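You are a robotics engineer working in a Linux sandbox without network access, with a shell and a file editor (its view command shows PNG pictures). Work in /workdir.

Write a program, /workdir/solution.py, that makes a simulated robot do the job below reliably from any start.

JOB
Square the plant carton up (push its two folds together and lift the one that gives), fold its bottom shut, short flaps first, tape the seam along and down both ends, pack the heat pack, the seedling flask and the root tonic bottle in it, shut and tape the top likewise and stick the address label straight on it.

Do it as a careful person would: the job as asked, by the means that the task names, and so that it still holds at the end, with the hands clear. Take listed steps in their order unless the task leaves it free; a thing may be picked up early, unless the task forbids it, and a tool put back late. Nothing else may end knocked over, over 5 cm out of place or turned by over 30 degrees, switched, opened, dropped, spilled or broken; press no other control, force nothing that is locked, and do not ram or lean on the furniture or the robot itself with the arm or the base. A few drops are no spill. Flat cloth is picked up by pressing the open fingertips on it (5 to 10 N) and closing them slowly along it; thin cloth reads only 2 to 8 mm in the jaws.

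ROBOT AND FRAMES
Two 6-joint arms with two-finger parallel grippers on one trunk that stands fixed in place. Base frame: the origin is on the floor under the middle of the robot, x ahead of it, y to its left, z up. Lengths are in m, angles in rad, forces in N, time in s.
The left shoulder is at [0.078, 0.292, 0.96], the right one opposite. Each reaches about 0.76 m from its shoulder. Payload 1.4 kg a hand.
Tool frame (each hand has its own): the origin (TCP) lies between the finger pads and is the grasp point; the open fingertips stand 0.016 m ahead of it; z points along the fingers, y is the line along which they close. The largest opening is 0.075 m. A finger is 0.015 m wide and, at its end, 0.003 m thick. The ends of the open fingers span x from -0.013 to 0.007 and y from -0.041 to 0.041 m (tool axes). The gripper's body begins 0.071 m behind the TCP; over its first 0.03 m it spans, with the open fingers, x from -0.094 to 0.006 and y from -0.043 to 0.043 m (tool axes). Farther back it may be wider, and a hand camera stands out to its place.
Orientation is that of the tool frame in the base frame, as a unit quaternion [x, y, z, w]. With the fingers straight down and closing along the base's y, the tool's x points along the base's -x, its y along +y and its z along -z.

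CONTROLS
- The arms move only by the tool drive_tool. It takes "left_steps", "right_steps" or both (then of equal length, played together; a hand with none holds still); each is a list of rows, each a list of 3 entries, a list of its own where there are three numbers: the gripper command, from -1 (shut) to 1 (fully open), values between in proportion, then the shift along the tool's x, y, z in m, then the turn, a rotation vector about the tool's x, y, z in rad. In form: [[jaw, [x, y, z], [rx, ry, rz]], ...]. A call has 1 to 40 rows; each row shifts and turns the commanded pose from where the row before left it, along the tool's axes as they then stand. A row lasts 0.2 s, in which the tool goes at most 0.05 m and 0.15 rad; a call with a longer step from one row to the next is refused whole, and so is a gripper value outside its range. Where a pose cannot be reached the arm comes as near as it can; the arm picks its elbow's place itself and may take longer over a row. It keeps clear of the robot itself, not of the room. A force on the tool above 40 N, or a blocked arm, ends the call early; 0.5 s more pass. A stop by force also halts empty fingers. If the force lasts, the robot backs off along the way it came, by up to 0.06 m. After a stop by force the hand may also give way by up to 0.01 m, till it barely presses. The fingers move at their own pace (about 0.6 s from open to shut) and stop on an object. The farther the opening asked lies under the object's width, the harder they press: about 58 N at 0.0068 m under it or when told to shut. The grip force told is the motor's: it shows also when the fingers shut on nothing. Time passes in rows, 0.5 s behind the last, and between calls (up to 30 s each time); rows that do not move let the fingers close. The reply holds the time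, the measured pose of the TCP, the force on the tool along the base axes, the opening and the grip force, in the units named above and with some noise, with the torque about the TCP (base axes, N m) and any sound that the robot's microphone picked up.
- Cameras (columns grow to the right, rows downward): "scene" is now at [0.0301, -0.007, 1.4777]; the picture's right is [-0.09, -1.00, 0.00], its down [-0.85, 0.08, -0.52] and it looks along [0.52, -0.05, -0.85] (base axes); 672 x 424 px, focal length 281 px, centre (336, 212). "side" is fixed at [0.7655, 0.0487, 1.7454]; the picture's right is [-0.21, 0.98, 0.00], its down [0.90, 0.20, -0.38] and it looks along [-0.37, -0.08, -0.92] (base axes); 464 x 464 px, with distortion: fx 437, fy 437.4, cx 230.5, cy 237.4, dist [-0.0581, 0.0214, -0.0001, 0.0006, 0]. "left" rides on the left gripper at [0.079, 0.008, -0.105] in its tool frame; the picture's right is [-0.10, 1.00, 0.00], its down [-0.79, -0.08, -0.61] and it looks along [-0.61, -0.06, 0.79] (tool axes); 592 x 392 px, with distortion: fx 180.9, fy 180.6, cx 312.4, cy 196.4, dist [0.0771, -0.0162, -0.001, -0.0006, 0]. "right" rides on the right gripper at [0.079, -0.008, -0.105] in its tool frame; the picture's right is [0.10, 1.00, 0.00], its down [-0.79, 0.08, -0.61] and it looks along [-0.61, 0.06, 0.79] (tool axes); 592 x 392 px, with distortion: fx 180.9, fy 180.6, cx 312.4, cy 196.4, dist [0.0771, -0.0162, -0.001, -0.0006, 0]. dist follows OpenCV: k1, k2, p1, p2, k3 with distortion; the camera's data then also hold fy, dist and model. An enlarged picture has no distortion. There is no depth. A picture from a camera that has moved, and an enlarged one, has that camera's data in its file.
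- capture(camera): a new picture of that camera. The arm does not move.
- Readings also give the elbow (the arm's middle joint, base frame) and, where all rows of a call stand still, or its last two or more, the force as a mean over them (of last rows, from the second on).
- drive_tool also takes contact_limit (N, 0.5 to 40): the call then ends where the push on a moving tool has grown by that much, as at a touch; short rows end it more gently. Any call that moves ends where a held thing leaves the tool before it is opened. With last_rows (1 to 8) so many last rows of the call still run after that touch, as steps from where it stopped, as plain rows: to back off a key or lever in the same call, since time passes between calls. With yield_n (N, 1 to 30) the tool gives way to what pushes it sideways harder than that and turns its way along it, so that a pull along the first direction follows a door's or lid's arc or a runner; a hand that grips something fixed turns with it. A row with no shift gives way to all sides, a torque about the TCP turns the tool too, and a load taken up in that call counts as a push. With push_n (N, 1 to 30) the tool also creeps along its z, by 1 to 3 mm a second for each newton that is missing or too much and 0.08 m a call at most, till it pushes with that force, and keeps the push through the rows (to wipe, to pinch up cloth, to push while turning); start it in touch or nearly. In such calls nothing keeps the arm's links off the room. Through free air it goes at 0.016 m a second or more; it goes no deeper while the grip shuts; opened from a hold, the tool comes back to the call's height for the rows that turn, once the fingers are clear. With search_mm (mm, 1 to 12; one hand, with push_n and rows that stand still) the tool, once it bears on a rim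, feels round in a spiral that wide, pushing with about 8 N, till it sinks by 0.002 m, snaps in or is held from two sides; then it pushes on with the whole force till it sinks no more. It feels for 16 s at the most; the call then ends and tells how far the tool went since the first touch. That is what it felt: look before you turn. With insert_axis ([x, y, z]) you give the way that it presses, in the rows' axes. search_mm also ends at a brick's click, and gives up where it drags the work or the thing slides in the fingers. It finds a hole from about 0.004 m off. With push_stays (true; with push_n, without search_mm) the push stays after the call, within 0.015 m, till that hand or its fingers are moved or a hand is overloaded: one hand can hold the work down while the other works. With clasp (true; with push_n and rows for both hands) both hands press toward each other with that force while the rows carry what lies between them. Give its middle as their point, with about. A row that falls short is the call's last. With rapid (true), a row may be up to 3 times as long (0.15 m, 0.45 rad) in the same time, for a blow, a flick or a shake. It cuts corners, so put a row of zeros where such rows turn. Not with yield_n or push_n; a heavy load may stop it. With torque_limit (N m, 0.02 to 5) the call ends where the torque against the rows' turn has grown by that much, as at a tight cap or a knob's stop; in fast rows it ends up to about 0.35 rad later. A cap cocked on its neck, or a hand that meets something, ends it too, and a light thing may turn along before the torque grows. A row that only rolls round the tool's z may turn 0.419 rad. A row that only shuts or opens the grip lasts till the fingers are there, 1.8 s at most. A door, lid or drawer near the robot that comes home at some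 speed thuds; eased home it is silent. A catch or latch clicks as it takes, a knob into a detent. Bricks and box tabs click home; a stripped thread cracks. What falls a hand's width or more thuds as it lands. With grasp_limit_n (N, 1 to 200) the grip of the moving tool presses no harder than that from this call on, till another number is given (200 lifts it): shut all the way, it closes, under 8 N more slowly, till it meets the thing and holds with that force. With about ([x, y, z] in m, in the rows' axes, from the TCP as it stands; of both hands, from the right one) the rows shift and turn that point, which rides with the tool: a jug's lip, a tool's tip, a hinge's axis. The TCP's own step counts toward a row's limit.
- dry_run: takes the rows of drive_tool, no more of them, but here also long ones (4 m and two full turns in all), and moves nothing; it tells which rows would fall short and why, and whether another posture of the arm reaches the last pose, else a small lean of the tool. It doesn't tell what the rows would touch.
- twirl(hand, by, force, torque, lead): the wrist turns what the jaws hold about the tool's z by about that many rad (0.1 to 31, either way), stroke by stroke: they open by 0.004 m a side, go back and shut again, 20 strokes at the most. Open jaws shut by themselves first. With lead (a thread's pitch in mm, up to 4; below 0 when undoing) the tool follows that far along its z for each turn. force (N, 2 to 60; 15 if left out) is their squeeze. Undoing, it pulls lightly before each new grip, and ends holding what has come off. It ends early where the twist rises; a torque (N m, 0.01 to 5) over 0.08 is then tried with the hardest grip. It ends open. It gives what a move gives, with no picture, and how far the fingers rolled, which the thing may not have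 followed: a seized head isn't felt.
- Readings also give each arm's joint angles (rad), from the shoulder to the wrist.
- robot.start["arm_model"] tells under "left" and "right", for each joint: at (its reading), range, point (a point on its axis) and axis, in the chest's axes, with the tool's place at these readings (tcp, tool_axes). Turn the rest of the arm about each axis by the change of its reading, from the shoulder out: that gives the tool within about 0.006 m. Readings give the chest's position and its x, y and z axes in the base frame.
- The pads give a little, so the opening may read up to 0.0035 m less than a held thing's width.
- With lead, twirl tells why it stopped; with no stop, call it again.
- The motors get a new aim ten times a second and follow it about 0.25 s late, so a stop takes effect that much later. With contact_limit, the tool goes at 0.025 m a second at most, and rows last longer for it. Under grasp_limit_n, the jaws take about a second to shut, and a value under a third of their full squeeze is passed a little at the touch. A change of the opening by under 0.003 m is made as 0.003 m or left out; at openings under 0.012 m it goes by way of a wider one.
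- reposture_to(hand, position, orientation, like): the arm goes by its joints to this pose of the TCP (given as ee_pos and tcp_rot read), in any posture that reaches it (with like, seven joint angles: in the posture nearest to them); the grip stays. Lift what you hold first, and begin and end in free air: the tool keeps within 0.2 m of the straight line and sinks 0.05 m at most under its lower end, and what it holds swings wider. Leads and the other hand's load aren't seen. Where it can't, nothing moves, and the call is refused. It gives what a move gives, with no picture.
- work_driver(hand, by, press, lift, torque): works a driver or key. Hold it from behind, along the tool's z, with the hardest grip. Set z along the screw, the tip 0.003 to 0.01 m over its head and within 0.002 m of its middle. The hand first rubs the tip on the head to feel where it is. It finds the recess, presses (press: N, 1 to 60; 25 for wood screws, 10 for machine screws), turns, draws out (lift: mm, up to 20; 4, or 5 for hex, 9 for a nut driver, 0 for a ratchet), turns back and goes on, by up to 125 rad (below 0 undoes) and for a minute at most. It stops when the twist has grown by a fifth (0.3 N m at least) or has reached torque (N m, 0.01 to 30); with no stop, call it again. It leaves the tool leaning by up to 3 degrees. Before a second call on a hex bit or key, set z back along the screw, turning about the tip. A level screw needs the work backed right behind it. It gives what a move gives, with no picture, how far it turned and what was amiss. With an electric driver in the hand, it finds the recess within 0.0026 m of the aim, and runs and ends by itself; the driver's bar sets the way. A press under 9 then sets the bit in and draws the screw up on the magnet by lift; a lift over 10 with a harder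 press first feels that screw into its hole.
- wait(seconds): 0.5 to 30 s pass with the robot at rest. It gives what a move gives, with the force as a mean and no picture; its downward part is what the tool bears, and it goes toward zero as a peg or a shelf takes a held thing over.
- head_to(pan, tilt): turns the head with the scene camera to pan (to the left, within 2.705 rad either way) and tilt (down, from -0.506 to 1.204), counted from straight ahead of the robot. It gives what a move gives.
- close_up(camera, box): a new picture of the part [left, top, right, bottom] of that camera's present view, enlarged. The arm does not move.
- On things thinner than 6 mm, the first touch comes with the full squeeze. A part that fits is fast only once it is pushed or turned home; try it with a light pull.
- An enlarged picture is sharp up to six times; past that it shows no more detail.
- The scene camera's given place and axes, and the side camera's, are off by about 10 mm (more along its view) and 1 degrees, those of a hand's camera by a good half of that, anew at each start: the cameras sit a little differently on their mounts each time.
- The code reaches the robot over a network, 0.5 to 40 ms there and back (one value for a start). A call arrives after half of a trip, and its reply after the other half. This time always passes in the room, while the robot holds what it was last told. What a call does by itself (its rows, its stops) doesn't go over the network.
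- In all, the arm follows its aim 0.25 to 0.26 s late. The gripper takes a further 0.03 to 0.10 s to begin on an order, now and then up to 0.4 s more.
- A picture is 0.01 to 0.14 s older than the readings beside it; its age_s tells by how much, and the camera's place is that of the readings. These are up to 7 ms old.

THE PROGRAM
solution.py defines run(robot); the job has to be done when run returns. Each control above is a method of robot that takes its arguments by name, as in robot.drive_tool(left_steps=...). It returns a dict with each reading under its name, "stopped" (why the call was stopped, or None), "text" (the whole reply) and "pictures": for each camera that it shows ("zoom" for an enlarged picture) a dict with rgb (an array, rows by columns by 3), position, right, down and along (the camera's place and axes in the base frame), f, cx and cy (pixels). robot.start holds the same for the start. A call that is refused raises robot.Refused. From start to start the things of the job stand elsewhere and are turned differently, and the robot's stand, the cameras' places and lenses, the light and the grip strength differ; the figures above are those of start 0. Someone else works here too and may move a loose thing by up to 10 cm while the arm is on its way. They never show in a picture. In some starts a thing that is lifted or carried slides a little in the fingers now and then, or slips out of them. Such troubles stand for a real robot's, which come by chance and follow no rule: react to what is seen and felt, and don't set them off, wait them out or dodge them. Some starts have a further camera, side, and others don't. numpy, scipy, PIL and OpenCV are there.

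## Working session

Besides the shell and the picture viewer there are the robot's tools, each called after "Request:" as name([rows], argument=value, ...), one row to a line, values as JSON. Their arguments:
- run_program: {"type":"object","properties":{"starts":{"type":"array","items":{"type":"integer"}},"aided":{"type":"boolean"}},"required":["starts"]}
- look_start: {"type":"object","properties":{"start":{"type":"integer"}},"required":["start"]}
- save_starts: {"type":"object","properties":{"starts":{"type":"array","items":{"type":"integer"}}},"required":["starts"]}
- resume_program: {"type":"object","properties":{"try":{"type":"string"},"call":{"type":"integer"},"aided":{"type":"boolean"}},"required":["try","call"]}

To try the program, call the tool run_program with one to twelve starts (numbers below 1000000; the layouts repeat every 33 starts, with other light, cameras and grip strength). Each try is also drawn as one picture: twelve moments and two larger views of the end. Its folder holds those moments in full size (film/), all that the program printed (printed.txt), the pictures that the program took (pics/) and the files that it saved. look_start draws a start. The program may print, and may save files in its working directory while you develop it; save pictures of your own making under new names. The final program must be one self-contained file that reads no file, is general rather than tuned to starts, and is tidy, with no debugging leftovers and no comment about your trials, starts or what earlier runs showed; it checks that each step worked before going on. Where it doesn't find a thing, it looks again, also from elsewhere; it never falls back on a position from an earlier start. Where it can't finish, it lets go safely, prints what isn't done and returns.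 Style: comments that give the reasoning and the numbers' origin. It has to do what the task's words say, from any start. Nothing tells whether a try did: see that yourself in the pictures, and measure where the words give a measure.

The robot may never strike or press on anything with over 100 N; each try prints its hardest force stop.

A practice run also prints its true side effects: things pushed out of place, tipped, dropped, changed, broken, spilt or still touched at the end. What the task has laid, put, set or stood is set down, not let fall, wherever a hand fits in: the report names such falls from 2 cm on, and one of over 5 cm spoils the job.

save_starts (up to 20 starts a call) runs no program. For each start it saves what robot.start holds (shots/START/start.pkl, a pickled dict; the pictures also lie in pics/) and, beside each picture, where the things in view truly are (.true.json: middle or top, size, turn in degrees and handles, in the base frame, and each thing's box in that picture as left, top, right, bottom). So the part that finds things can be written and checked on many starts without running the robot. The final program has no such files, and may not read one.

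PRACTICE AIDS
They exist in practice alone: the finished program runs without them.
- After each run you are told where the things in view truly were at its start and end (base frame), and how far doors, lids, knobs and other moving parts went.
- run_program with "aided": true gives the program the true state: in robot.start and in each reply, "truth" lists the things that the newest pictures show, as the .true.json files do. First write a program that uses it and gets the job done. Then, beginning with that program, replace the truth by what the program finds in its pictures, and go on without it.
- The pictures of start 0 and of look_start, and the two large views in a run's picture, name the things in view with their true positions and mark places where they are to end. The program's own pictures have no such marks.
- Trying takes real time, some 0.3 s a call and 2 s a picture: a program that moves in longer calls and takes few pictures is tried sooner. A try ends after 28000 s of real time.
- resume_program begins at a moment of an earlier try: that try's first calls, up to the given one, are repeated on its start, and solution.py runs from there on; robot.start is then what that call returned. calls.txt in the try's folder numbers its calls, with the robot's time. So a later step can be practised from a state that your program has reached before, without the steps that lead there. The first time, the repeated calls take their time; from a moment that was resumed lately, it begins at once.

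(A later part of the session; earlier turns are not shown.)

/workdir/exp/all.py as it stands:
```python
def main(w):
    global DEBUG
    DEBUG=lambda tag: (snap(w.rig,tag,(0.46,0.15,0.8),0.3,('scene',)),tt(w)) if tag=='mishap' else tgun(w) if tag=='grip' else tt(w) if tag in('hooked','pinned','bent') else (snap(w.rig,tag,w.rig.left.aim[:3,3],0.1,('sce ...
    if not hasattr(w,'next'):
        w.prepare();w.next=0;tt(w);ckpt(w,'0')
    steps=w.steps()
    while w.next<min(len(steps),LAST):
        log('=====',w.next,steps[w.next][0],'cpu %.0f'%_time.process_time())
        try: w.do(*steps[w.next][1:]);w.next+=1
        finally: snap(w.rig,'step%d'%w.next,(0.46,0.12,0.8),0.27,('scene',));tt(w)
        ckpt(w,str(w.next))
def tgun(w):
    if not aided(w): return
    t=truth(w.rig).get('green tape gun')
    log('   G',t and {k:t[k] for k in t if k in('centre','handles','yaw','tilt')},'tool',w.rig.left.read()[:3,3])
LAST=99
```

```bash
cd /workdir && d=$(ls -d runs/164*); cut -c1-200 $d/log.txt | grep -v "scene \[\|^   I" | head -50
```

```text
[500] carton False [0.384  0.058  0.8535] 90.0 [34259] fill 0.928 off 0.0122
===== 9 stand it upright cpu 3
[504] pinch 1 left 3 -0.01150670295683865
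[504] pinch 1 right 25 -0.01530593105438166
[504] slide [0.5 0. ] 1.5707963267948966 -0.01150670295683865
[504] carry 0 12 -0.04286903820044799
[504] carry 5 3 -0.03492694112469155
[504] carry 5 3 -0.018615886129127096
[504] carry 7 3 -0.039495831562855604
[504] MISHAP the hands find no room to slide the carton
[505] mishap l tip [0.2598 0.5529 0.9926] m-a [-3.  3. -1.] a0.6 F [3.7 2.7 2. ] op 0.0148
[505] mishap r tip [ 0.2588 -0.5529  0.9912] m-a [0. 0. 0.] a0.1 F [ 1.1 -4.   1.4] op 0.0358
   T  [0.339, 0.109, 0.797] 33.0 90 {}
[506] carton False [0.384  0.058  0.8535] 90.0 [35873] fill 0.929 off 0.0023
[510] pinch 1 left 3 -0.013603533002446898
[510] pinch 1 right 25 -0.01530593105438166
[510] slide [0.5 0. ] 1.5707963267948966 -0.013603533002446898
[510] carry 0 12 -0.04161513799254904
[510] carry 5 3 -0.036347818184742114
[510] carry 5 3 -0.020486029948092926
[510] carry 7 12 -0.0386306653381189
[510] MISHAP the hands find no room to slide the carton
[511] mishap l tip [0.2598 0.5529 0.9926] m-a [0. 0. 0.] a0.0 F [3.7 2.7 2. ] op 0.0148
[511] mishap r tip [ 0.2588 -0.5529  0.9912] m-a [0. 0. 0.] a0.0 F [ 1.1 -4.   1.4] op 0.0358
   T  [0.339, 0.109, 0.797] 33.0 90 {}
[512] carton False [0.384  0.058  0.8535] 90.0 [35896] fill 0.929 off 0.0000
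[516] pinch 1 left 3 -0.013603533002446898
[516] pinch 1 right 25 -0.01530593105438166
[516] slide [0.5 0. ] 1.5707963267948966 -0.013603533002446898
[516] carry 0 12 -0.04161513799254904
[516] carry 5 3 -0.036347818184742114
[516] carry 5 3 -0.020486029948092926
[516] carry 7 12 -0.0386306653381189
[516] MISHAP the hands find no room to slide the carton
[517] mishap l tip [0.2598 0.5529 0.9926] m-a [0. 0. 0.] a0.0 F [3.7 2.7 2. ] op 0.0148
[517] mishap r tip [ 0.2588 -0.5529  0.9912] m-a [0. 0. 0.] a0.0 F [ 1.1 -4.   1.4] op 0.0358
   T  [0.339, 0.109, 0.797] 33.0 90 {}
[518] carton False [0.384  0.058  0.8535] 90.0 [35893] fill 0.929 off 0.0000
[522] pinch 1 left 3 -0.013603533002446898
[522] pinch 1 right 25 -0.01530593105438166
[522] slide [0.5 0. ] 1.5707963267948966 -0.013603533002446898
[522] carry 0 12 -0.04161513799254904
[522] carry 5 3 -0.036347818184742114
[522] carry 5 3 -0.020486029948092926
[522] carry 7 12 -0.0386306653381189
[522] MISHAP the hands find no room to slide the carton
[523] mishap l tip [0.2598 0.5529 0.9926] m-a [0. 0. 0.] a0.0 F [3.7 2.7 2. ] op 0.0148
[523] mishap r tip [ 0.2588 -0.5529  0.9912] m-a [0. 0. 0.] a0.0 F [ 1.1 -4.   1.4] op 0.0358
   T  [0.339, 0.109, 0.797] 33.0 90 {}
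[524] carton False [0.384  0.058  0.8535] 90.0 [35873] fill 0.929 off 0.0000
```

```bash
cd /workdir && ./mk exp/all.py
```

```text
(no output)
```

Request:
run_program(starts=[297,298,299,300,301,302,303,304,305,306,325], aided=true)

```text
start 297: the program ran to its end; ended at 1333 s after 830 calls; force stops 0; side effects: none; picture: runs/165_start297/film.png
truly, at the start (base frame, m): plant carton middle [0.399, 0.044, 0.742], turned -78.0 degrees; heat pack middle [0.641, 0.237, 0.751], turned 24.0 degrees; plant carton inside top [0.351, 0.033, 0.818], turned -78.0 degrees; seedling flask middle [0.361, 0.239, 0.779], turned -95.0 degrees; root tonic bottle middle [0.454, 0.222, 0.781], turned 152.0 degrees; address label middle [0.423, -0.307, 0.815], turned -109.0 degrees; plant carton back bottom flap middle [0.339, -0.122, 0.751], turned to 0.0 degrees (shut 90.0, open 0.0); plant carton back wall middle [0.431, -0.103, 0.751], turned to 178.0 degrees (shut 90.0, open 0.0); plant carton front bottom flap middle [0.308, 0.024, 0.742], turned to 0.0 degrees (shut 90.0, open 0.0); plant carton left bottom flap middle [0.304, 0.059, 0.748], turned to 0.0 degrees (shut 90.0, open 0.0); plant carton back top flap middle [0.522, -0.083, 0.751], turned to 0.0 degrees (shut 90.0, open 0.0); label feeder middle [0.447, -0.315, 0.777], turned -109.0 degrees; plant carton left wall middle [0.392, 0.078, 0.748], turned to 2.0 degrees (shut 90.0, open 0.0); plant carton left top flap middle [0.48, 0.097, 0.748], turned to 0.0 degrees (shut 90.0, open 0.0); plant carton front top flap middle [0.491, 0.063, 0.742], turned to 0.0 degrees (shut 90.0, open 0.0); green tape gun middle [0.492, 0.387, 0.769], turned 1.0 degrees
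truly, at the end (base frame, m): plant carton middle [0.5, -0.019, 0.797], turned -150.0 degrees; heat pack middle [0.397, 0.033, 0.758], turned -150.0 degrees; plant carton inside top [0.461, 0.048, 0.748], turned -150.0 degrees; seedling flask middle [0.483, 0.021, 0.783], turned 42.0 degrees; root tonic bottle middle [0.459, 0.083, 0.784], turned 115.0 degrees; address label middle [0.444, 0.082, 0.855], turned -60.0 degrees; pot deck middle [0.518, -0.595, 0.754], turned -2.0 degrees; green tape gun middle [0.487, 0.385, 0.769], turned 2.0 degrees; label feeder middle [0.447, -0.315, 0.777], turned -109.0 degrees; parts block middle [0.408, -0.82, 0.748], turned -90.0 degrees
truly, parts that move: plant carton back bottom flap turns from 90 (shut) to 0 (open) degrees: 0 at the start, -20.3 to 90.3 on the way, 90 at the end; plant carton back wall turns from 90 (shut) to 0 (open) degrees: 178 at the start, 45 to 178 on the way, 89 at the end; plant carton front bottom flap turns from 90 (shut) to 0 (open) degrees: 0 at the start, -0.4 to 90.4 on the way, 90 at the end; plant carton left bottom flap turns from 90 (shut) to 0 (open) degrees: 0 at the start, 0 to 156.1 on the way, 89.7 at the end; plant carton back top flap turns from 90 (shut) to 0 (open) degrees: 0 at the start, -1.2 to 90.4 on the way, 90.4 at the end; plant carton left wall turns from 90 (shut) to 0 (open) degrees: 2 at the start, 2 to 135 on the way, 91 at the end; plant carton left top flap turns from 90 (shut) to 0 (open) degrees: 0 at the start, -0.3 to 156 on the way, 91.9 at the end; plant carton front top flap turns from 90 (shut) to 0 (open) degrees: 0 at the start, -1.1 to 90.4 on the way, 90.3 at the end

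start 298: the program ran to its end; ended at 1304 s after 792 calls; force stops 0; side effects: none; picture: runs/165_start298/film.png
truly, at the start (base frame, m): plant carton middle [0.481, 0.037, 0.742], turned -90.0 degrees; heat pack middle [0.637, 0.208, 0.751], turned 98.0 degrees; plant carton inside top [0.431, 0.036, 0.818], turned -90.0 degrees; seedling flask middle [0.437, 0.204, 0.779], turned -13.0 degrees; root tonic bottle middle [0.519, 0.197, 0.781], turned 172.0 degrees; address label middle [0.457, -0.308, 0.815], turned -123.0 degrees; plant carton back bottom flap middle [0.388, -0.114, 0.751], turned to 0.0 degrees (shut 90.0, open 0.0); plant carton front bottom flap middle [0.387, 0.036, 0.742], turned to 0.0 degrees (shut 90.0, open 0.0); plant carton left bottom flap middle [0.391, 0.071, 0.748], turned to 0.0 degrees (shut 90.0, open 0.0); plant carton back wall middle [0.481, -0.113, 0.751], turned to 178.0 degrees (shut 90.0, open 0.0); plant carton left wall middle [0.481, 0.072, 0.748], turned to 2.0 degrees (shut 90.0, open 0.0); green tape gun middle [0.507, 0.379, 0.769], turned 2.0 degrees; plant carton back top flap middle [0.575, -0.113, 0.751], turned to 0.0 degrees (shut 90.0, open 0.0); label feeder middle [0.479, -0.322, 0.777], turned -123.0 degrees; plant carton front top flap middle [0.575, 0.037, 0.742], turned to 0.0 degrees (shut 90.0, open 0.0); plant carton left top flap middle [0.57, 0.072, 0.748], turned to 0.0 degrees (shut 90.0, open 0.0)
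truly, at the end (base frame, m): plant carton middle [0.491, -0.02, 0.797], turned -151.0 degrees; heat pack middle [0.387, 0.034, 0.758], turned 29.0 degrees; plant carton inside top [0.454, 0.047, 0.748], turned -151.0 degrees; seedling flask middle [0.472, 0.019, 0.783], turned 125.0 degrees; root tonic bottle middle [0.451, 0.086, 0.784], turned 135.0 degrees; address label middle [0.441, 0.08, 0.855], turned -61.0 degrees; pot deck middle [0.518, -0.595, 0.754], turned -2.0 degrees; label feeder middle [0.479, -0.322, 0.777], turned -123.0 degrees; green tape gun middle [0.502, 0.38, 0.769], turned 2.0 degrees; parts block middle [0.408, -0.82, 0.748], turned -90.0 degrees; level float middle [0.408, -0.863, 0.789], turned -90.0 degrees
truly, parts that move: plant carton back bottom flap turns from 90 (shut) to 0 (open) degrees: 0 at the start, -19.7 to 90.4 on the way, 90 at the end; plant carton front bottom flap turns from 90 (shut) to 0 (open) degrees: 0 at the start, -0.3 to 90.4 on the way, 90 at the end; plant carton left bottom flap turns from 90 (shut) to 0 (open) degrees: 0 at the start, 0 to 152.3 on the way, 89.7 at the end; plant carton back wall turns from 90 (shut) to 0 (open) degrees: 178 at the start, 45 to 178 on the way, 90.6 at the end; plant carton left wall turns from 90 (shut) to 0 (open) degrees: 2 at the start, 2 to 135 on the way, 89.4 at the end; plant carton back top flap turns from 90 (shut) to 0 (open) degrees: 0 at the start, -0.7 to 90.5 on the way, 90.4 at the end; plant carton front top flap turns from 90 (shut) to 0 (open) degrees: 0 at the start, -1.1 to 90.4 on the way, 90.4 at the end; plant carton left top flap turns from 90 (shut) to 0 (open) degrees: 0 at the start, -0.2 to 153.4 on the way, 91.6 at the end

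start 299: the program ran to its end; ended at 1462 s after 873 calls; force stops 0; side effects: none; picture: runs/165_start299/film.png
truly, at the start (base frame, m): heat pack middle [0.596, 0.253, 0.751], turned -43.0 degrees; plant carton inside top [0.339, 0.138, 0.818], turned -96.0 degrees; seedling flask middle [0.448, 0.316, 0.779], turned -174.0 degrees; root tonic bottle middle [0.632, 0.163, 0.781], turned 154.0 degrees; address label middle [0.411, -0.302, 0.815], turned -84.0 degrees; plant carton left bottom flap middle [0.302, 0.177, 0.748], turned to 0.0 degrees (shut 90.0, open 0.0); plant carton left wall middle [0.392, 0.168, 0.748], turned to 2.0 degrees (shut 90.0, open 0.0); plant carton front bottom flap middle [0.295, 0.142, 0.742], turned to 0.0 degrees (shut 90.0, open 0.0); plant carton back bottom flap middle [0.279, -0.007, 0.751], turned to 0.0 degrees (shut 90.0, open 0.0); plant carton back wall middle [0.372, -0.016, 0.751], turned to 178.0 degrees (shut 90.0, open 0.0); plant carton left top flap middle [0.481, 0.158, 0.748], turned to 0.0 degrees (shut 90.0, open 0.0); plant carton front top flap middle [0.481, 0.123, 0.742], turned to 0.0 degrees (shut 90.0, open 0.0); plant carton back top flap middle [0.466, -0.026, 0.751], turned to 0.0 degrees (shut 90.0, open 0.0); green tape gun middle [0.446, 0.437, 0.769], turned 2.0 degrees; label feeder middle [0.437, -0.299, 0.777], turned -84.0 degrees
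truly, at the end (base frame, m): plant carton middle [0.477, -0.031, 0.797], turned -144.0 degrees; heat pack middle [0.375, 0.017, 0.758], turned -143.0 degrees; plant carton inside top [0.432, 0.031, 0.748], turned -144.0 degrees; root tonic bottle middle [0.422, 0.07, 0.784], turned 144.0 degrees; address label middle [0.406, 0.064, 0.855], turned -55.0 degrees; green tape gun middle [0.437, 0.437, 0.769], turned 2.0 degrees; pot deck middle [0.468, -0.545, 0.754], turned -2.0 degrees; parts block middle [0.358, -0.77, 0.748], turned -90.0 degrees; level float middle [0.358, -0.813, 0.789], turned -90.0 degrees; label feeder middle [0.437, -0.299, 0.777], turned -84.0 degrees; level tube middle [0.358, -0.862, 0.78], turned -90.0 degrees; watering trough middle [0.538, -0.79, 0.771], turned -90.0 degrees
truly, parts that move: plant carton left bottom flap turns from 90 (shut) to 0 (open) degrees: 0 at the start, 0 to 155.9 on the way, 90.6 at the end; plant carton left wall turns from 90 (shut) to 0 (open) degrees: 2 at the start, 2 to 135 on the way, 89.4 at the end; plant carton front bottom flap turns from 90 (shut) to 0 (open) degrees: 0 at the start, -0.5 to 90.5 on the way, 90 at the end; plant carton back bottom flap turns from 90 (shut) to 0 (open) degrees: 0 at the start, -27.4 to 90.5 on the way, 90 at the end; plant carton back wall turns from 90 (shut) to 0 (open) degrees: 178 at the start, 45 to 178 on the way, 90.6 at the end; plant carton left top flap turns from 90 (shut) to 0 (open) degrees: 0 at the start, -0.2 to 152.8 on the way, 92.3 at the end; plant carton front top flap turns from 90 (shut) to 0 (open) degrees: 0 at the start, -1.1 to 90.5 on the way, 90.4 at the end; plant carton back top flap turns from 90 (shut) to 0 (open) degrees: 0 at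 the start, -1.2 to 90.5 on the way, 90.5 at the end

start 300: the program ran to its end; ended at 1294 s after 793 calls; force stops 0; side effects: none; picture: runs/165_start300/film.png
truly, at the start (base frame, m): plant carton middle [0.432, 0.06, 0.742], turned -57.0 degrees; heat pack middle [0.628, 0.202, 0.751], turned -160.0 degrees; plant carton inside top [0.39, 0.033, 0.818], turned -57.0 degrees; seedling flask middle [0.387, 0.236, 0.779], turned -88.0 degrees; root tonic bottle middle [0.644, 0.113, 0.781], turned -167.0 degrees; address label middle [0.4, -0.296, 0.815], turned -104.0 degrees; plant carton back bottom flap middle [0.434, -0.117, 0.751], turned to 0.0 degrees (shut 90.0, open 0.0); plant carton front bottom flap middle [0.353, 0.009, 0.742], turned to 0.0 degrees (shut 90.0, open 0.0); plant carton left bottom flap middle [0.337, 0.04, 0.748], turned to 0.0 degrees (shut 90.0, open 0.0); label feeder middle [0.425, -0.303, 0.777], turned -104.0 degrees; plant carton left wall middle [0.412, 0.089, 0.748], turned to 2.0 degrees (shut 90.0, open 0.0); plant carton back wall middle [0.513, -0.066, 0.751], turned to 178.0 degrees (shut 90.0, open 0.0); plant carton left top flap middle [0.488, 0.138, 0.748], turned to 0.0 degrees (shut 90.0, open 0.0); plant carton front top flap middle [0.51, 0.111, 0.742], turned to 0.0 degrees (shut 90.0, open 0.0); plant carton back top flap middle [0.592, -0.015, 0.751], turned to 0.0 degrees (shut 90.0, open 0.0); green tape gun middle [0.494, 0.368, 0.769], turned 0.0 degrees
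truly, at the end (base frame, m): plant carton middle [0.466, -0.015, 0.797], turned -146.0 degrees; heat pack middle [0.359, 0.035, 0.758], turned 33.0 degrees; plant carton inside top [0.424, 0.049, 0.748], turned -146.0 degrees; seedling flask middle [0.444, 0.028, 0.783], turned 53.0 degrees; root tonic bottle middle [0.413, 0.088, 0.784], turned -180.0 degrees; address label middle [0.409, 0.081, 0.855], turned -57.0 degrees; label feeder middle [0.425, -0.303, 0.777], turned -104.0 degrees; pot deck middle [0.518, -0.595, 0.754], turned -2.0 degrees; green tape gun middle [0.488, 0.364, 0.769], turned 1.0 degrees; parts block middle [0.408, -0.82, 0.748], turned -90.0 degrees; level float middle [0.408, -0.863, 0.789], turned -90.0 degrees
truly, parts that move: plant carton back bottom flap turns from 90 (shut) to 0 (open) degrees: 0 at the start, -20.2 to 90.3 on the way, 90 at the end; plant carton front bottom flap turns from 90 (shut) to 0 (open) degrees: 0 at the start, -0.3 to 90.4 on the way, 90 at the end; plant carton left bottom flap turns from 90 (shut) to 0 (open) degrees: 0 at the start, 0 to 152.6 on the way, 89.7 at the end; plant carton left wall turns from 90 (shut) to 0 (open) degrees: 2 at the start, 2 to 135 on the way, 91.5 at the end; plant carton back wall turns from 90 (shut) to 0 (open) degrees: 178 at the start, 45 to 178 on the way, 88.5 at the end; plant carton left top flap turns from 90 (shut) to 0 (open) degrees: 0 at the start, 0 to 154.3 on the way, 90.8 at the end; plant carton front top flap turns from 90 (shut) to 0 (open) degrees: 0 at the start, -2.1 to 90.4 on the way, 90.3 at the end; plant carton back top flap turns from 90 (shut) to 0 (open) degrees: 0 at the start, -1.5 to 90.4 on the way, 90.3 at the end

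start 301: the program ran to its end; ended at 1386 s after 874 calls; force stops 0; side effects: none; picture: runs/165_start301/film.png
truly, at the start (base frame, m): plant carton middle [0.504, 0.064, 0.742], turned -83.0 degrees; heat pack middle [0.694, 0.195, 0.751], turned 8.0 degrees; plant carton inside top [0.455, 0.058, 0.818], turned -83.0 degrees; seedling flask middle [0.46, 0.244, 0.779], turned -16.0 degrees; root tonic bottle middle [0.676, 0.113, 0.781], turned -168.0 degrees; address label middle [0.585, -0.337, 0.815], turned -118.0 degrees; plant carton left bottom flap middle [0.411, 0.088, 0.748], turned to 0.0 degrees (shut 90.0, open 0.0); plant carton front bottom flap middle [0.411, 0.053, 0.742], turned to 0.0 degrees (shut 90.0, open 0.0); plant carton left wall middle [0.5, 0.099, 0.748], turned to 2.0 degrees (shut 90.0, open 0.0); plant carton back bottom flap middle [0.429, -0.096, 0.751], turned to 0.0 degrees (shut 90.0, open 0.0); plant carton left top flap middle [0.589, 0.11, 0.748], turned to 0.0 degrees (shut 90.0, open 0.0); plant carton back wall middle [0.522, -0.085, 0.751], turned to 178.0 degrees (shut 90.0, open 0.0); plant carton front top flap middle [0.597, 0.075, 0.742], turned to 0.0 degrees (shut 90.0, open 0.0); green tape gun middle [0.622, 0.369, 0.769], turned -1.0 degrees; plant carton back top flap middle [0.615, -0.074, 0.751], turned to 0.0 degrees (shut 90.0, open 0.0)
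truly, at the end (base frame, m): plant carton middle [0.494, -0.016, 0.797], turned -151.0 degrees; heat pack middle [0.391, 0.04, 0.758], turned -152.0 degrees; plant carton inside top [0.457, 0.051, 0.748], turned -151.0 degrees; seedling flask middle [0.477, 0.025, 0.783], turned 125.0 degrees; root tonic bottle middle [0.446, 0.098, 0.784], turned 175.0 degrees; address label middle [0.439, 0.086, 0.855], turned -62.0 degrees; pot deck middle [0.568, -0.595, 0.754], turned -2.0 degrees; parts block middle [0.458, -0.82, 0.748], turned -90.0 degrees; level float middle [0.458, -0.863, 0.789], turned -90.0 degrees
truly, parts that move: plant carton left bottom flap turns from 90 (shut) to 0 (open) degrees: 0 at the start, 0 to 152.5 on the way, 89.7 at the end; plant carton front bottom flap turns from 90 (shut) to 0 (open) degrees: 0 at the start, -0.2 to 90.6 on the way, 90 at the end; plant carton left wall turns from 90 (shut) to 0 (open) degrees: 2 at the start, 2 to 135 on the way, 90.9 at the end; plant carton back bottom flap turns from 90 (shut) to 0 (open) degrees: 0 at the start, -21.5 to 90.4 on the way, 90 at the end; plant carton left top flap turns from 90 (shut) to 0 (open) degrees: 0 at the start, -0.4 to 152.7 on the way, 92.6 at the end; plant carton back wall turns from 90 (shut) to 0 (open) degrees: 178 at the start, 45 to 178 on the way, 89.1 at the end; plant carton front top flap turns from 90 (shut) to 0 (open) degrees: 0 at the start, -1.9 to 90.5 on the way, 90.5 at the end; plant carton back top flap turns from 90 (shut) to 0 (open) degrees: 0 at the start, -1.3 to 90.5 on the way, 90.4 at the end

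start 302: the program ran to its end; ended at 1343 s after 793 calls; force stops 0; side effects: none; picture: runs/165_start302/film.png
truly, at the start (base frame, m): plant carton middle [0.412, 0.149, 0.742], turned -71.0 degrees; heat pack middle [0.619, 0.342, 0.751], turned 127.0 degrees; plant carton inside top [0.365, 0.132, 0.818], turned -71.0 degrees; seedling flask middle [0.362, 0.359, 0.779], turned 118.0 degrees; root tonic bottle middle [0.492, 0.364, 0.781], turned 79.0 degrees; address label middle [0.459, -0.228, 0.815], turned -71.0 degrees; plant carton back bottom flap middle [0.373, -0.024, 0.751], turned to 0.0 degrees (shut 90.0, open 0.0); plant carton left bottom flap middle [0.316, 0.152, 0.748], turned to 0.0 degrees (shut 90.0, open 0.0); plant carton left wall middle [0.4, 0.182, 0.748], turned to 2.0 degrees (shut 90.0, open 0.0); plant carton front bottom flap middle [0.324, 0.117, 0.742], turned to 0.0 degrees (shut 90.0, open 0.0); plant carton back wall middle [0.462, 0.007, 0.751], turned to 178.0 degrees (shut 90.0, open 0.0); plant carton left top flap middle [0.485, 0.211, 0.748], turned to 0.0 degrees (shut 90.0, open 0.0); plant carton front top flap middle [0.501, 0.18, 0.742], turned to 0.0 degrees (shut 90.0, open 0.0); label feeder middle [0.484, -0.22, 0.777], turned -71.0 degrees; plant carton back top flap middle [0.55, 0.038, 0.751], turned to 0.0 degrees (shut 90.0, open 0.0); green tape gun middle [0.549, 0.476, 0.769], turned 1.0 degrees
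truly, at the end (base frame, m): plant carton middle [0.491, -0.02, 0.797], turned -151.0 degrees; heat pack middle [0.394, 0.03, 0.758], turned 29.0 degrees; plant carton inside top [0.454, 0.047, 0.748], turned -151.0 degrees; seedling flask middle [0.475, 0.013, 0.783], turned -176.0 degrees; root tonic bottle middle [0.444, 0.092, 0.784], turned 41.0 degrees; address label middle [0.438, 0.081, 0.855], turned -62.0 degrees; parts block middle [0.408, -0.72, 0.748], turned -90.0 degrees; level float middle [0.408, -0.763, 0.789], turned -90.0 degrees; pot deck middle [0.518, -0.495, 0.754], turned -2.0 degrees; level tube middle [0.408, -0.812, 0.78], turned -90.0 degrees; green tape gun middle [0.548, 0.475, 0.769], turned 1.0 degrees
truly, parts that move: plant carton back bottom flap turns from 90 (shut) to 0 (open) degrees: 0 at the start, -22.7 to 90.5 on the way, 90 at the end; plant carton left bottom flap turns from 90 (shut) to 0 (open) degrees: 0 at the start, 0 to 153.8 on the way, 89.7 at the end; plant carton left wall turns from 90 (shut) to 0 (open) degrees: 2 at the start, 2 to 135 on the way, 90.6 at the end; plant carton front bottom flap turns from 90 (shut) to 0 (open) degrees: 0 at the start, -1.4 to 90.5 on the way, 90 at the end; plant carton back wall turns from 90 (shut) to 0 (open) degrees: 178 at the start, 45 to 178 on the way, 89.4 at the end; plant carton left top flap turns from 90 (shut) to 0 (open) degrees: 0 at the start, -0.3 to 153.2 on the way, 90.5 at the end; plant carton front top flap turns from 90 (shut) to 0 (open) degrees: 0 at the start, -1.4 to 90.4 on the way, 90.3 at the end; plant carton back top flap turns from 90 (shut) to 0 (open) degrees: 0 at the start, -0.9 to 90.4 on the way, 90.3 at the end

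start 303: the program ran to its end; ended at 1392 s after 848 calls; force stops 0; side effects: none; picture: runs/165_start303/film.png
truly, at the start (base frame, m): heat pack middle [0.705, 0.297, 0.751], turned -19.0 degrees; plant carton inside top [0.427, 0.206, 0.818], turned -84.0 degrees; seedling flask middle [0.449, 0.381, 0.779], turned -141.0 degrees; root tonic bottle middle [0.525, 0.404, 0.781], turned -94.0 degrees; address label middle [0.456, -0.205, 0.815], turned -92.0 degrees; plant carton back bottom flap middle [0.398, 0.052, 0.751], turned to 0.0 degrees (shut 90.0, open 0.0); plant carton left bottom flap middle [0.383, 0.237, 0.748], turned to 0.0 degrees (shut 90.0, open 0.0); plant carton front bottom flap middle [0.383, 0.201, 0.742], turned to 0.0 degrees (shut 90.0, open 0.0); plant carton left wall middle [0.473, 0.246, 0.748], turned to 2.0 degrees (shut 90.0, open 0.0); plant carton back wall middle [0.491, 0.062, 0.751], turned to 178.0 degrees (shut 90.0, open 0.0); label feeder middle [0.482, -0.206, 0.777], turned -92.0 degrees; plant carton left top flap middle [0.562, 0.255, 0.748], turned to 0.0 degrees (shut 90.0, open 0.0); plant carton front top flap middle [0.57, 0.22, 0.742], turned to 0.0 degrees (shut 90.0, open 0.0); plant carton back top flap middle [0.585, 0.071, 0.751], turned to 0.0 degrees (shut 90.0, open 0.0); green tape gun middle [0.542, 0.524, 0.769], turned 3.0 degrees
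truly, at the end (base frame, m): plant carton middle [0.483, -0.018, 0.797], turned -146.0 degrees; heat pack middle [0.377, 0.025, 0.758], turned -146.0 degrees; plant carton inside top [0.44, 0.045, 0.748], turned -146.0 degrees; seedling flask middle [0.465, 0.017, 0.783], turned 61.0 degrees; root tonic bottle middle [0.423, 0.091, 0.784], turned -130.0 degrees; address label middle [0.421, 0.076, 0.855], turned -57.0 degrees; level float middle [0.458, -0.713, 0.789], turned -90.0 degrees; parts block middle [0.458, -0.67, 0.748], turned -90.0 degrees; level tube middle [0.458, -0.762, 0.78], turned -90.0 degrees; green tape gun middle [0.534, 0.524, 0.769], turned 3.0 degrees; pot deck middle [0.568, -0.445, 0.754], turned -2.0 degrees
truly, parts that move: plant carton back bottom flap turns from 90 (shut) to 0 (open) degrees: 0 at the start, -20.6 to 90.6 on the way, 90 at the end; plant carton left bottom flap turns from 90 (shut) to 0 (open) degrees: 0 at the start, 0 to 154.4 on the way, 89.7 at the end; plant carton front bottom flap turns from 90 (shut) to 0 (open) degrees: 0 at the start, -1.5 to 90.6 on the way, 90 at the end; plant carton left wall turns from 90 (shut) to 0 (open) degrees: 2 at the start, 2 to 135 on the way, 89.6 at the end; plant carton back wall turns from 90 (shut) to 0 (open) degrees: 178 at the start, 45 to 178 on the way, 90.4 at the end; plant carton left top flap turns from 90 (shut) to 0 (open) degrees: 0 at the start, -1 to 156 on the way, 93.1 at the end; plant carton front top flap turns from 90 (shut) to 0 (open) degrees: 0 at the start, -1.1 to 90.5 on the way, 90.5 at the end; plant carton back top flap turns from 90 (shut) to 0 (open) degrees: 0 at the start, -0.9 to 90.5 on the way, 90.5 at the end

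start 304: the program ran to its end; ended at 1338 s after 813 calls; force stops 0; side effects: none; picture: runs/165_start304/film.png
truly, at the start (base frame, m): plant carton middle [0.423, 0.044, 0.742], turned -96.0 degrees; heat pack middle [0.535, 0.23, 0.751], turned 89.0 degrees; plant carton inside top [0.373, 0.049, 0.818], turned -96.0 degrees; seedling flask middle [0.387, 0.239, 0.779], turned 101.0 degrees; root tonic bottle middle [0.465, 0.23, 0.781], turned 10.0 degrees; address label middle [0.601, -0.338, 0.815], turned -94.0 degrees; plant carton back bottom flap middle [0.315, -0.096, 0.751], turned to 0.0 degrees (shut 90.0, open 0.0); plant carton front bottom flap middle [0.329, 0.053, 0.742], turned to 0.0 degrees (shut 90.0, open 0.0); plant carton back wall middle [0.408, -0.105, 0.751], turned to 178.0 degrees (shut 90.0, open 0.0); plant carton left bottom flap middle [0.336, 0.088, 0.748], turned to 0.0 degrees (shut 90.0, open 0.0); plant carton left wall middle [0.426, 0.079, 0.748], turned to 2.0 degrees (shut 90.0, open 0.0); plant carton back top flap middle [0.502, -0.114, 0.751], turned to 0.0 degrees (shut 90.0, open 0.0); plant carton front top flap middle [0.516, 0.035, 0.742], turned to 0.0 degrees (shut 90.0, open 0.0); plant carton left top flap middle [0.515, 0.071, 0.748], turned to 0.0 degrees (shut 90.0, open 0.0)
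truly, at the end (base frame, m): plant carton middle [0.497, -0.022, 0.797], turned -150.0 degrees; heat pack middle [0.398, 0.03, 0.758], turned 28.0 degrees; plant carton inside top [0.459, 0.044, 0.748], turned -150.0 degrees; seedling flask middle [0.482, 0.012, 0.783], turned -124.0 degrees; root tonic bottle middle [0.45, 0.082, 0.784], turned -49.0 degrees; address label middle [0.446, 0.077, 0.855], turned -61.0 degrees; pot deck middle [0.518, -0.595, 0.754], turned -2.0 degrees; parts block middle [0.408, -0.82, 0.748], turned -90.0 degrees; level float middle [0.408, -0.863, 0.789], turned -90.0 degrees
truly, parts that move: plant carton back bottom flap turns from 90 (shut) to 0 (open) degrees: 0 at the start, -21.2 to 90.4 on the way, 90 at the end; plant carton front bottom flap turns from 90 (shut) to 0 (open) degrees: 0 at the start, -0.1 to 90.4 on the way, 90 at the end; plant carton back wall turns from 90 (shut) to 0 (open) degrees: 178 at the start, 45 to 178 on the way, 89 at the end; plant carton left bottom flap turns from 90 (shut) to 0 (open) degrees: 0 at the start, 0 to 153.9 on the way, 89.7 at the end; plant carton left wall turns from 90 (shut) to 0 (open) degrees: 2 at the start, 2 to 135 on the way, 91 at the end; plant carton back top flap turns from 90 (shut) to 0 (open) degrees: 0 at the start, -1.2 to 90.4 on the way, 90.4 at the end; plant carton front top flap turns from 90 (shut) to 0 (open) degrees: 0 at the start, -2.6 to 90.4 on the way, 90.4 at the end; plant carton left top flap turns from 90 (shut) to 0 (open) degrees: 0 at the start, -1.1 to 154 on the way, 91.3 at the end

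start 305: the program ran to its end; ended at 1349 s after 849 calls; force stops 0; side effects: none; picture: runs/165_start305/film.png
truly, at the start (base frame, m): plant carton middle [0.419, 0.154, 0.742], turned -88.0 degrees; heat pack middle [0.536, 0.344, 0.751], turned 23.0 degrees; plant carton inside top [0.369, 0.153, 0.818], turned -88.0 degrees; seedling flask middle [0.366, 0.335, 0.779], turned 60.0 degrees; root tonic bottle middle [0.608, 0.262, 0.781], turned -103.0 degrees; address label middle [0.536, -0.249, 0.815], turned -63.0 degrees; plant carton back bottom flap middle [0.329, 0.002, 0.751], turned to 0.0 degrees (shut 90.0, open 0.0); plant carton back wall middle [0.423, 0.005, 0.751], turned to 178.0 degrees (shut 90.0, open 0.0); plant carton front bottom flap middle [0.325, 0.152, 0.742], turned to 0.0 degrees (shut 90.0, open 0.0); plant carton left bottom flap middle [0.328, 0.187, 0.748], turned to 0.0 degrees (shut 90.0, open 0.0); plant carton left wall middle [0.418, 0.19, 0.748], turned to 2.0 degrees (shut 90.0, open 0.0); green tape gun middle [0.489, 0.481, 0.769], turned -1.0 degrees; plant carton back top flap middle [0.516, 0.007, 0.751], turned to 0.0 degrees (shut 90.0, open 0.0); plant carton left top flap middle [0.508, 0.192, 0.748], turned to 0.0 degrees (shut 90.0, open 0.0); plant carton front top flap middle [0.512, 0.157, 0.742], turned to 0.0 degrees (shut 90.0, open 0.0); label feeder middle [0.559, -0.237, 0.777], turned -63.0 degrees
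truly, at the end (base frame, m): plant carton middle [0.498, -0.019, 0.797], turned -151.0 degrees; heat pack middle [0.4, 0.037, 0.758], turned -151.0 degrees; plant carton inside top [0.461, 0.049, 0.748], turned -151.0 degrees; seedling flask middle [0.485, 0.017, 0.783], turned -139.0 degrees; root tonic bottle middle [0.455, 0.091, 0.784], turned -119.0 degrees; address label middle [0.448, 0.081, 0.855], turned -62.0 degrees; parts block middle [0.408, -0.72, 0.748], turned -90.0 degrees; level float middle [0.408, -0.763, 0.789], turned -90.0 degrees; green tape gun middle [0.484, 0.48, 0.769], turned 0.0 degrees; pot deck middle [0.518, -0.495, 0.754], turned -2.0 degrees; level tube middle [0.408, -0.812, 0.78], turned -90.0 degrees; watering trough middle [0.588, -0.74, 0.771], turned -90.0 degrees
truly, parts that move: plant carton back bottom flap turns from 90 (shut) to 0 (open) degrees: 0 at the start, -20 to 90.3 on the way, 90 at the end; plant carton back wall turns from 90 (shut) to 0 (open) degrees: 178 at the start, 45 to 178 on the way, 89.1 at the end; plant carton front bottom flap turns from 90 (shut) to 0 (open) degrees: 0 at the start, -1.5 to 90.4 on the way, 90 at the end; plant carton left bottom flap turns from 90 (shut) to 0 (open) degrees: 0 at the start, 0 to 151.3 on the way, 89.7 at the end; plant carton left wall turns from 90 (shut) to 0 (open) degrees: 2 at the start, 2 to 135 on the way, 90.9 at the end; plant carton back top flap turns from 90 (shut) to 0 (open) degrees: 0 at the start, -0.8 to 90.4 on the way, 90.3 at the end; plant carton left top flap turns from 90 (shut) to 0 (open) degrees: 0 at the start, -0.5 to 151.8 on the way, 90.4 at the end; plant carton front top flap turns from 90 (shut) to 0 (open) degrees: 0 at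 the start, -2.8 to 90.4 on the way, 90.3 at the end

start 306: the program ran to its end; ended at 1596 s after 977 calls; force stops 0; side effects: none; picture: runs/165_start306/film.png
truly, at the start (base frame, m): heat pack middle [0.669, 0.316, 0.751], turned 94.0 degrees; plant carton inside top [0.473, 0.146, 0.818], turned -100.0 degrees; seedling flask middle [0.428, 0.324, 0.779], turned -92.0 degrees; root tonic bottle middle [0.517, 0.32, 0.781], turned -118.0 degrees; address label middle [0.461, -0.188, 0.815], turned -124.0 degrees; plant carton back bottom flap middle [0.403, 0.007, 0.751], turned to 0.0 degrees (shut 90.0, open 0.0); plant carton left bottom flap middle [0.44, 0.188, 0.748], turned to 0.0 degrees (shut 90.0, open 0.0); plant carton front bottom flap middle [0.43, 0.154, 0.742], turned to 0.0 degrees (shut 90.0, open 0.0); plant carton back wall middle [0.495, -0.01, 0.751], turned to 178.0 degrees (shut 90.0, open 0.0); plant carton left wall middle [0.529, 0.172, 0.748], turned to 2.0 degrees (shut 90.0, open 0.0); label feeder middle [0.482, -0.202, 0.777], turned -124.0 degrees; green tape gun middle [0.52, 0.478, 0.769], turned -2.0 degrees; plant carton back top flap middle [0.587, -0.027, 0.751], turned to 0.0 degrees (shut 90.0, open 0.0); plant carton left top flap middle [0.617, 0.155, 0.748], turned to 0.0 degrees (shut 90.0, open 0.0); plant carton front top flap middle [0.614, 0.12, 0.742], turned to 0.0 degrees (shut 90.0, open 0.0)
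truly, at the end (base frame, m): plant carton middle [0.498, -0.025, 0.797], turned -152.0 degrees; heat pack middle [0.399, 0.033, 0.758], turned 29.0 degrees; plant carton inside top [0.461, 0.043, 0.748], turned -152.0 degrees; seedling flask middle [0.486, 0.016, 0.783], turned 70.0 degrees; root tonic bottle middle [0.458, 0.086, 0.784], turned 20.0 degrees; address label middle [0.451, 0.076, 0.855], turned -62.0 degrees; parts block middle [0.408, -0.72, 0.748], turned -90.0 degrees; level float middle [0.408, -0.763, 0.789], turned -90.0 degrees; green tape gun middle [0.509, 0.476, 0.769], turned -1.0 degrees; pot deck middle [0.518, -0.495, 0.754], turned -2.0 degrees; level tube middle [0.408, -0.812, 0.78], turned -90.0 degrees
truly, parts that move: plant carton back bottom flap turns from 90 (shut) to 0 (open) degrees: 0 at the start, -19.5 to 90.4 on the way, 90 at the end; plant carton left bottom flap turns from 90 (shut) to 0 (open) degrees: 0 at the start, 0 to 151.9 on the way, 89.7 at the end; plant carton front bottom flap turns from 90 (shut) to 0 (open) degrees: 0 at the start, -1.5 to 90.4 on the way, 90 at the end; plant carton back wall turns from 90 (shut) to 0 (open) degrees: 178 at the start, 45 to 178 on the way, 87.7 at the end; plant carton left wall turns from 90 (shut) to 0 (open) degrees: 2 at the start, 2 to 135 on the way, 92.3 at the end; plant carton back top flap turns from 90 (shut) to 0 (open) degrees: 0 at the start, -1.6 to 90.4 on the way, 90.3 at the end; plant carton left top flap turns from 90 (shut) to 0 (open) degrees: 0 at the start, -1.4 to 153.4 on the way, 91 at the end; plant carton front top flap turns from 90 (shut) to 0 (open) degrees: 0 at the start, -2.8 to 90.4 on the way, 90.3 at the end

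start 325: the program ran to its end; ended at 1470 s after 930 calls; force stops 0; side effects: none; picture: runs/165_start325/film.png
truly, at the start (base frame, m): heat pack middle [0.716, 0.251, 0.751], turned 86.0 degrees; plant carton inside top [0.488, 0.125, 0.818], turned -108.0 degrees; seedling flask middle [0.419, 0.301, 0.779], turned -144.0 degrees; root tonic bottle middle [0.516, 0.322, 0.781], turned -29.0 degrees; address label middle [0.459, -0.263, 0.815], turned -113.0 degrees; plant carton back bottom flap middle [0.4, -0.005, 0.751], turned to 0.0 degrees (shut 90.0, open 0.0); plant carton left bottom flap middle [0.46, 0.17, 0.748], turned to 0.0 degrees (shut 90.0, open 0.0); plant carton back wall middle [0.49, -0.033, 0.751], turned to 178.0 degrees (shut 90.0, open 0.0); plant carton front bottom flap middle [0.446, 0.138, 0.742], turned to 0.0 degrees (shut 90.0, open 0.0); label feeder middle [0.483, -0.273, 0.777], turned -113.0 degrees; plant carton left wall middle [0.546, 0.143, 0.748], turned to 2.0 degrees (shut 90.0, open 0.0); plant carton back top flap middle [0.579, -0.062, 0.751], turned to 0.0 degrees (shut 90.0, open 0.0); green tape gun middle [0.558, 0.435, 0.769], turned 3.0 degrees; plant carton left top flap middle [0.632, 0.116, 0.748], turned to 0.0 degrees (shut 90.0, open 0.0)
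truly, at the end (base frame, m): plant carton middle [0.481, -0.029, 0.797], turned -150.0 degrees; heat pack middle [0.381, 0.024, 0.758], turned 28.0 degrees; plant carton inside top [0.443, 0.037, 0.748], turned -150.0 degrees; seedling flask middle [0.464, 0.006, 0.783], turned -114.0 degrees; root tonic bottle middle [0.433, 0.081, 0.784], turned -49.0 degrees; address label middle [0.43, 0.071, 0.855], turned -61.0 degrees; parts block middle [0.458, -0.77, 0.748], turned -90.0 degrees; level float middle [0.458, -0.813, 0.789], turned -90.0 degrees; pot deck middle [0.568, -0.545, 0.754], turned -2.0 degrees; label feeder middle [0.483, -0.273, 0.777], turned -113.0 degrees; green tape gun middle [0.554, 0.437, 0.769], turned 3.0 degrees; level tube middle [0.458, -0.862, 0.78], turned -90.0 degrees
truly, parts that move: plant carton back bottom flap turns from 90 (shut) to 0 (open) degrees: 0 at the start, -21 to 90.5 on the way, 90 at the end; plant carton left bottom flap turns from 90 (shut) to 0 (open) degrees: 0 at the start, 0 to 155 on the way, 90.1 at the end; plant carton back wall turns from 90 (shut) to 0 (open) degrees: 178 at the start, 45 to 178 on the way, 89.3 at the end; plant carton front bottom flap turns from 90 (shut) to 0 (open) degrees: 0 at the start, -1.2 to 90.5 on the way, 90 at the end; plant carton left wall turns from 90 (shut) to 0 (open) degrees: 2 at the start, 2 to 135 on the way, 90.7 at the end; plant carton back top flap turns from 90 (shut) to 0 (open) degrees: 0 at the start, -1.3 to 90.5 on the way, 90.4 at the end; plant carton left top flap turns from 90 (shut) to 0 (open) degrees: 0 at the start, -0.8 to 154.9 on the way, 92.6 at the end; plant carton front top flap turns from 90 (shut) to 0 (open) degrees: 0 at the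 start, -2 to 90.5 on the way, 90.5 at the end
```

```bash
cd /workdir; ./dg 165 | cut -c1-260
```

```text
start297: 
start298: 
   S1 [130] MISHAP the jaws missed the flask

start299: 
   S2 [226] MISHAP the fingertips did not get into the carton
   S4  !! call 342 drive_tool row 3 (left hand): the held thing left the too+

start300: 
start301: 
   S4  !! call 303 drive_tool row 3 (right hand): the held thing left the to
   S10 [545] MISHAP the jaws missed the heat pack
   S13  !! call 661 drive_tool row 3 (left hand): the held thing left the too

start302: 
   S4  !! call 273 drive_tool row 3 (right hand): the held thing left the to |  !! call 274 drive_tool row 1 (left hand): the held thing left the too

start303: 
   S4  !! call 321 drive_tool row 3 (right hand): the held thing left the to

start304: 
start305: 
   S1 [101] MISHAP the heat pack has been moved

start306: 
   S7  !! call 428 drive_tool row 40 (left hand): the arm was blocked; the c | [430] MISHAP row 40 (left hand): the arm was blocked; the commanded po |  !! call 508 drive_tool None ['left hand out of reach, approached as f+++

start325: 
   S2 [278] MISHAP the fingertips did not get into the carton
   S4  !! call 392 drive_tool row 3 (left hand): the held thing left the too
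```

```bash
cd /workdir && ./mont 4 380 $(for d in runs/165_start*; do ls $d/s_*step20.png; done); sed -n '/===== 7/,/===== 8/p' runs/165_start306/log.txt | grep -v "scene \[\|^   I\|^   T" | cut -c1-220 | head -60
```

```text
===== 7 shut and tape the bottom cpu 81
[402] see gun left [0.1364 0.747 ] -17.057624795536167 share 0.75 moved 0.0040
[405] last look gun 0.6666666666666666 0.00238301626328574
[406] close in [-0.0008 -0.0004  0.0016]
[411] pick gun 0.0217 0.022
[415] carton False [0.4194 0.0488 0.871 ] 90.0 [34631] fill 0.991 off 0.0025
[419] shutting [ 0.0508 -0.      0.0309]
[420] shutting [0.0502 0.0041 0.0186]
[421] shutting [0.0494 0.0044 0.0042]
[422] shutting [0.0498 0.0036 0.0017]
[423] shutting [0.0495 0.0017 0.0007]
[424] shut [0.0495 0.0013 0.0007]
[426] held [ 0.0484  0.0024 -0.0018]
[427] carton False [0.4231 0.045  0.871 ] 90.0 [35572] fill 0.980 off 0.0075
[427] dragged 0.007473485920369782 29.07295779513082 [ 0.0447  0.0092 -0.0018]
  !! call 428 drive_tool stopped in row 40 (left hand): the arm was blocked; the commanded pose is now the measured one []
[430] MISHAP stopped in row 40 (left hand): the arm was blocked; the commanded pose is now the measured one
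[439] low way False
[453] carton False [0.4275 0.0275 0.871 ] 90.0 [37516, 37068] fill 0.961 off 0.0392
[456] fallen? bottle [0.4327 0.4462] score 2.04 share 0.70
[457] pinch 0 left 3 -0.1196104901341852
[457] pinch 0 right 46 0.017252413326699325
[457] slide [0.42  0.045] 0.49741883681838395 0.017252413326699325
[459] carton False [0.4269 0.025  0.871 ] 90.0 [36608] fill 0.965 off 0.0052
[460] at flap [-0.0007 -0.0005 -0.0014]
[461] pinch 0.04 0.003 49.3
[466] carton False [0.4225 0.0437 0.871 ] 90.0 [36404] fill 0.966 off 0.0025
[469] fallen? bottle [0.4327 0.4462] score 2.05 share 0.65
[473] see gun left [0.1485 0.7429] -16.441778190068703 share 0.69 moved 0.0128
[477] see gun left [0.147  0.7428] -16.389121766932288 share 0.71 moved 0.0015
[479] last look gun 0.702247191011236 0.00405468398484607
[480] close in [-0.0007  0.0011  0.    ]
[485] pick gun 0.0217 0.022
[489] carton False [0.4244 0.0431 0.871 ] 90.0 [37824] fill 0.987 off 0.0025
[496] shutting [0.0469 0.0024 0.022 ]
[497] shutting [0.0465 0.0018 0.0107]
[498] shutting [0.0462 0.002  0.0022]
[499] shutting [ 0.0467 -0.0016  0.0005]
[500] shutting [ 0.0468 -0.0001  0.0005]
[501] shut [ 0.0468 -0.0001  0.0005]
[503] held [ 0.0511  0.0006 -0.0019]
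[504] carton False [0.4356 0.0387 0.871 ] 90.0 [35972] fill 0.973 off 0.0230
[504] dragged 0.02302198634915431 33.083662361046585 [ 0.0427  0.0078 -0.0019]
[507] grip [-0.0039  0.     -0.0119] roller [ 0.0044 -0.      0.0046] share 0.34
   G {'centre': [0.232, -0.045, 1.001], 'yaw': 33.0, 'tilt': 90, 'handles': [[0.233, -0.044, 1.096]]} tool [ 0.2443 -0.0429  1.0607]
[507] reach 0.4866793505155804
  !! call 508 drive_tool None ['left hand out of reach, approached as far as the arm can: row 2 (row 2: the arm would meet the other arm; short by 0.004 m and 0.0 rad)']
  !! call 509 drive_tool None ['left hand out of reach, approached as far as the arm can: row 1 (row 1: the arm would meet the other arm; short by 0.008 m and 0.017 rad)']
  !! call 510 drive_tool None ['left hand out of reach, approached as far as the arm can: row 1 (row 1: the arm would meet the other arm; short by 0.007 m and 0.017 rad)']
  !! call 511 drive_tool None ['left hand out of reach, approached as far as the arm can: row 1 (row 1: the arm would meet the other arm; short by 0.01 m and 0.0 rad)']
[512] steer [-0.1255 -0.05    0.1396  0.      0.    ] [-0.1256  0.0074 -0.0563] None 0
[513] steer [-0.1255 -0.05    0.1396  2.      0.    ] [-0.1212 -0.001  -0.0552] None 0
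[514] steer [-0.1212 -0.05    0.1396  4.      0.    ] [-0.1197 -0.0022 -0.0549] rip 1
[515] steer [-0.1212 -0.05    0.1396  5.7     0.55  ] [-0.1187 -0.0021 -0.0525] None 1
[516] steer [-0.1212 -0.036   0.1396  5.7     1.1   ] [-0.1182 -0.0041 -0.035 ] rip 2
[517] steer [-0.1212 -0.022   0.1396  5.7     1.1   ] [-0.1175 -0.0022 -0.0215] None 2
[518] steer [-0.1212 -0.0085  0.1396  5.7     1.1   ] [-0.1176 -0.0001 -0.0083] rip 3
[519] steer [-0.1212 -0.0041  0.1396  2.      1.1   ] [-0.1192 -0.001  -0.0031] None 3
[520] steer [-0.1192 -0.0001  0.1396  2.      1.1   ] [-0.1132 -0.0029  0.0058] None 3
[521] steer [-0.1192  0.0039  0.1396  2.      1.1   ] [-0.1082  0.0006  0.01  ] None 3
```

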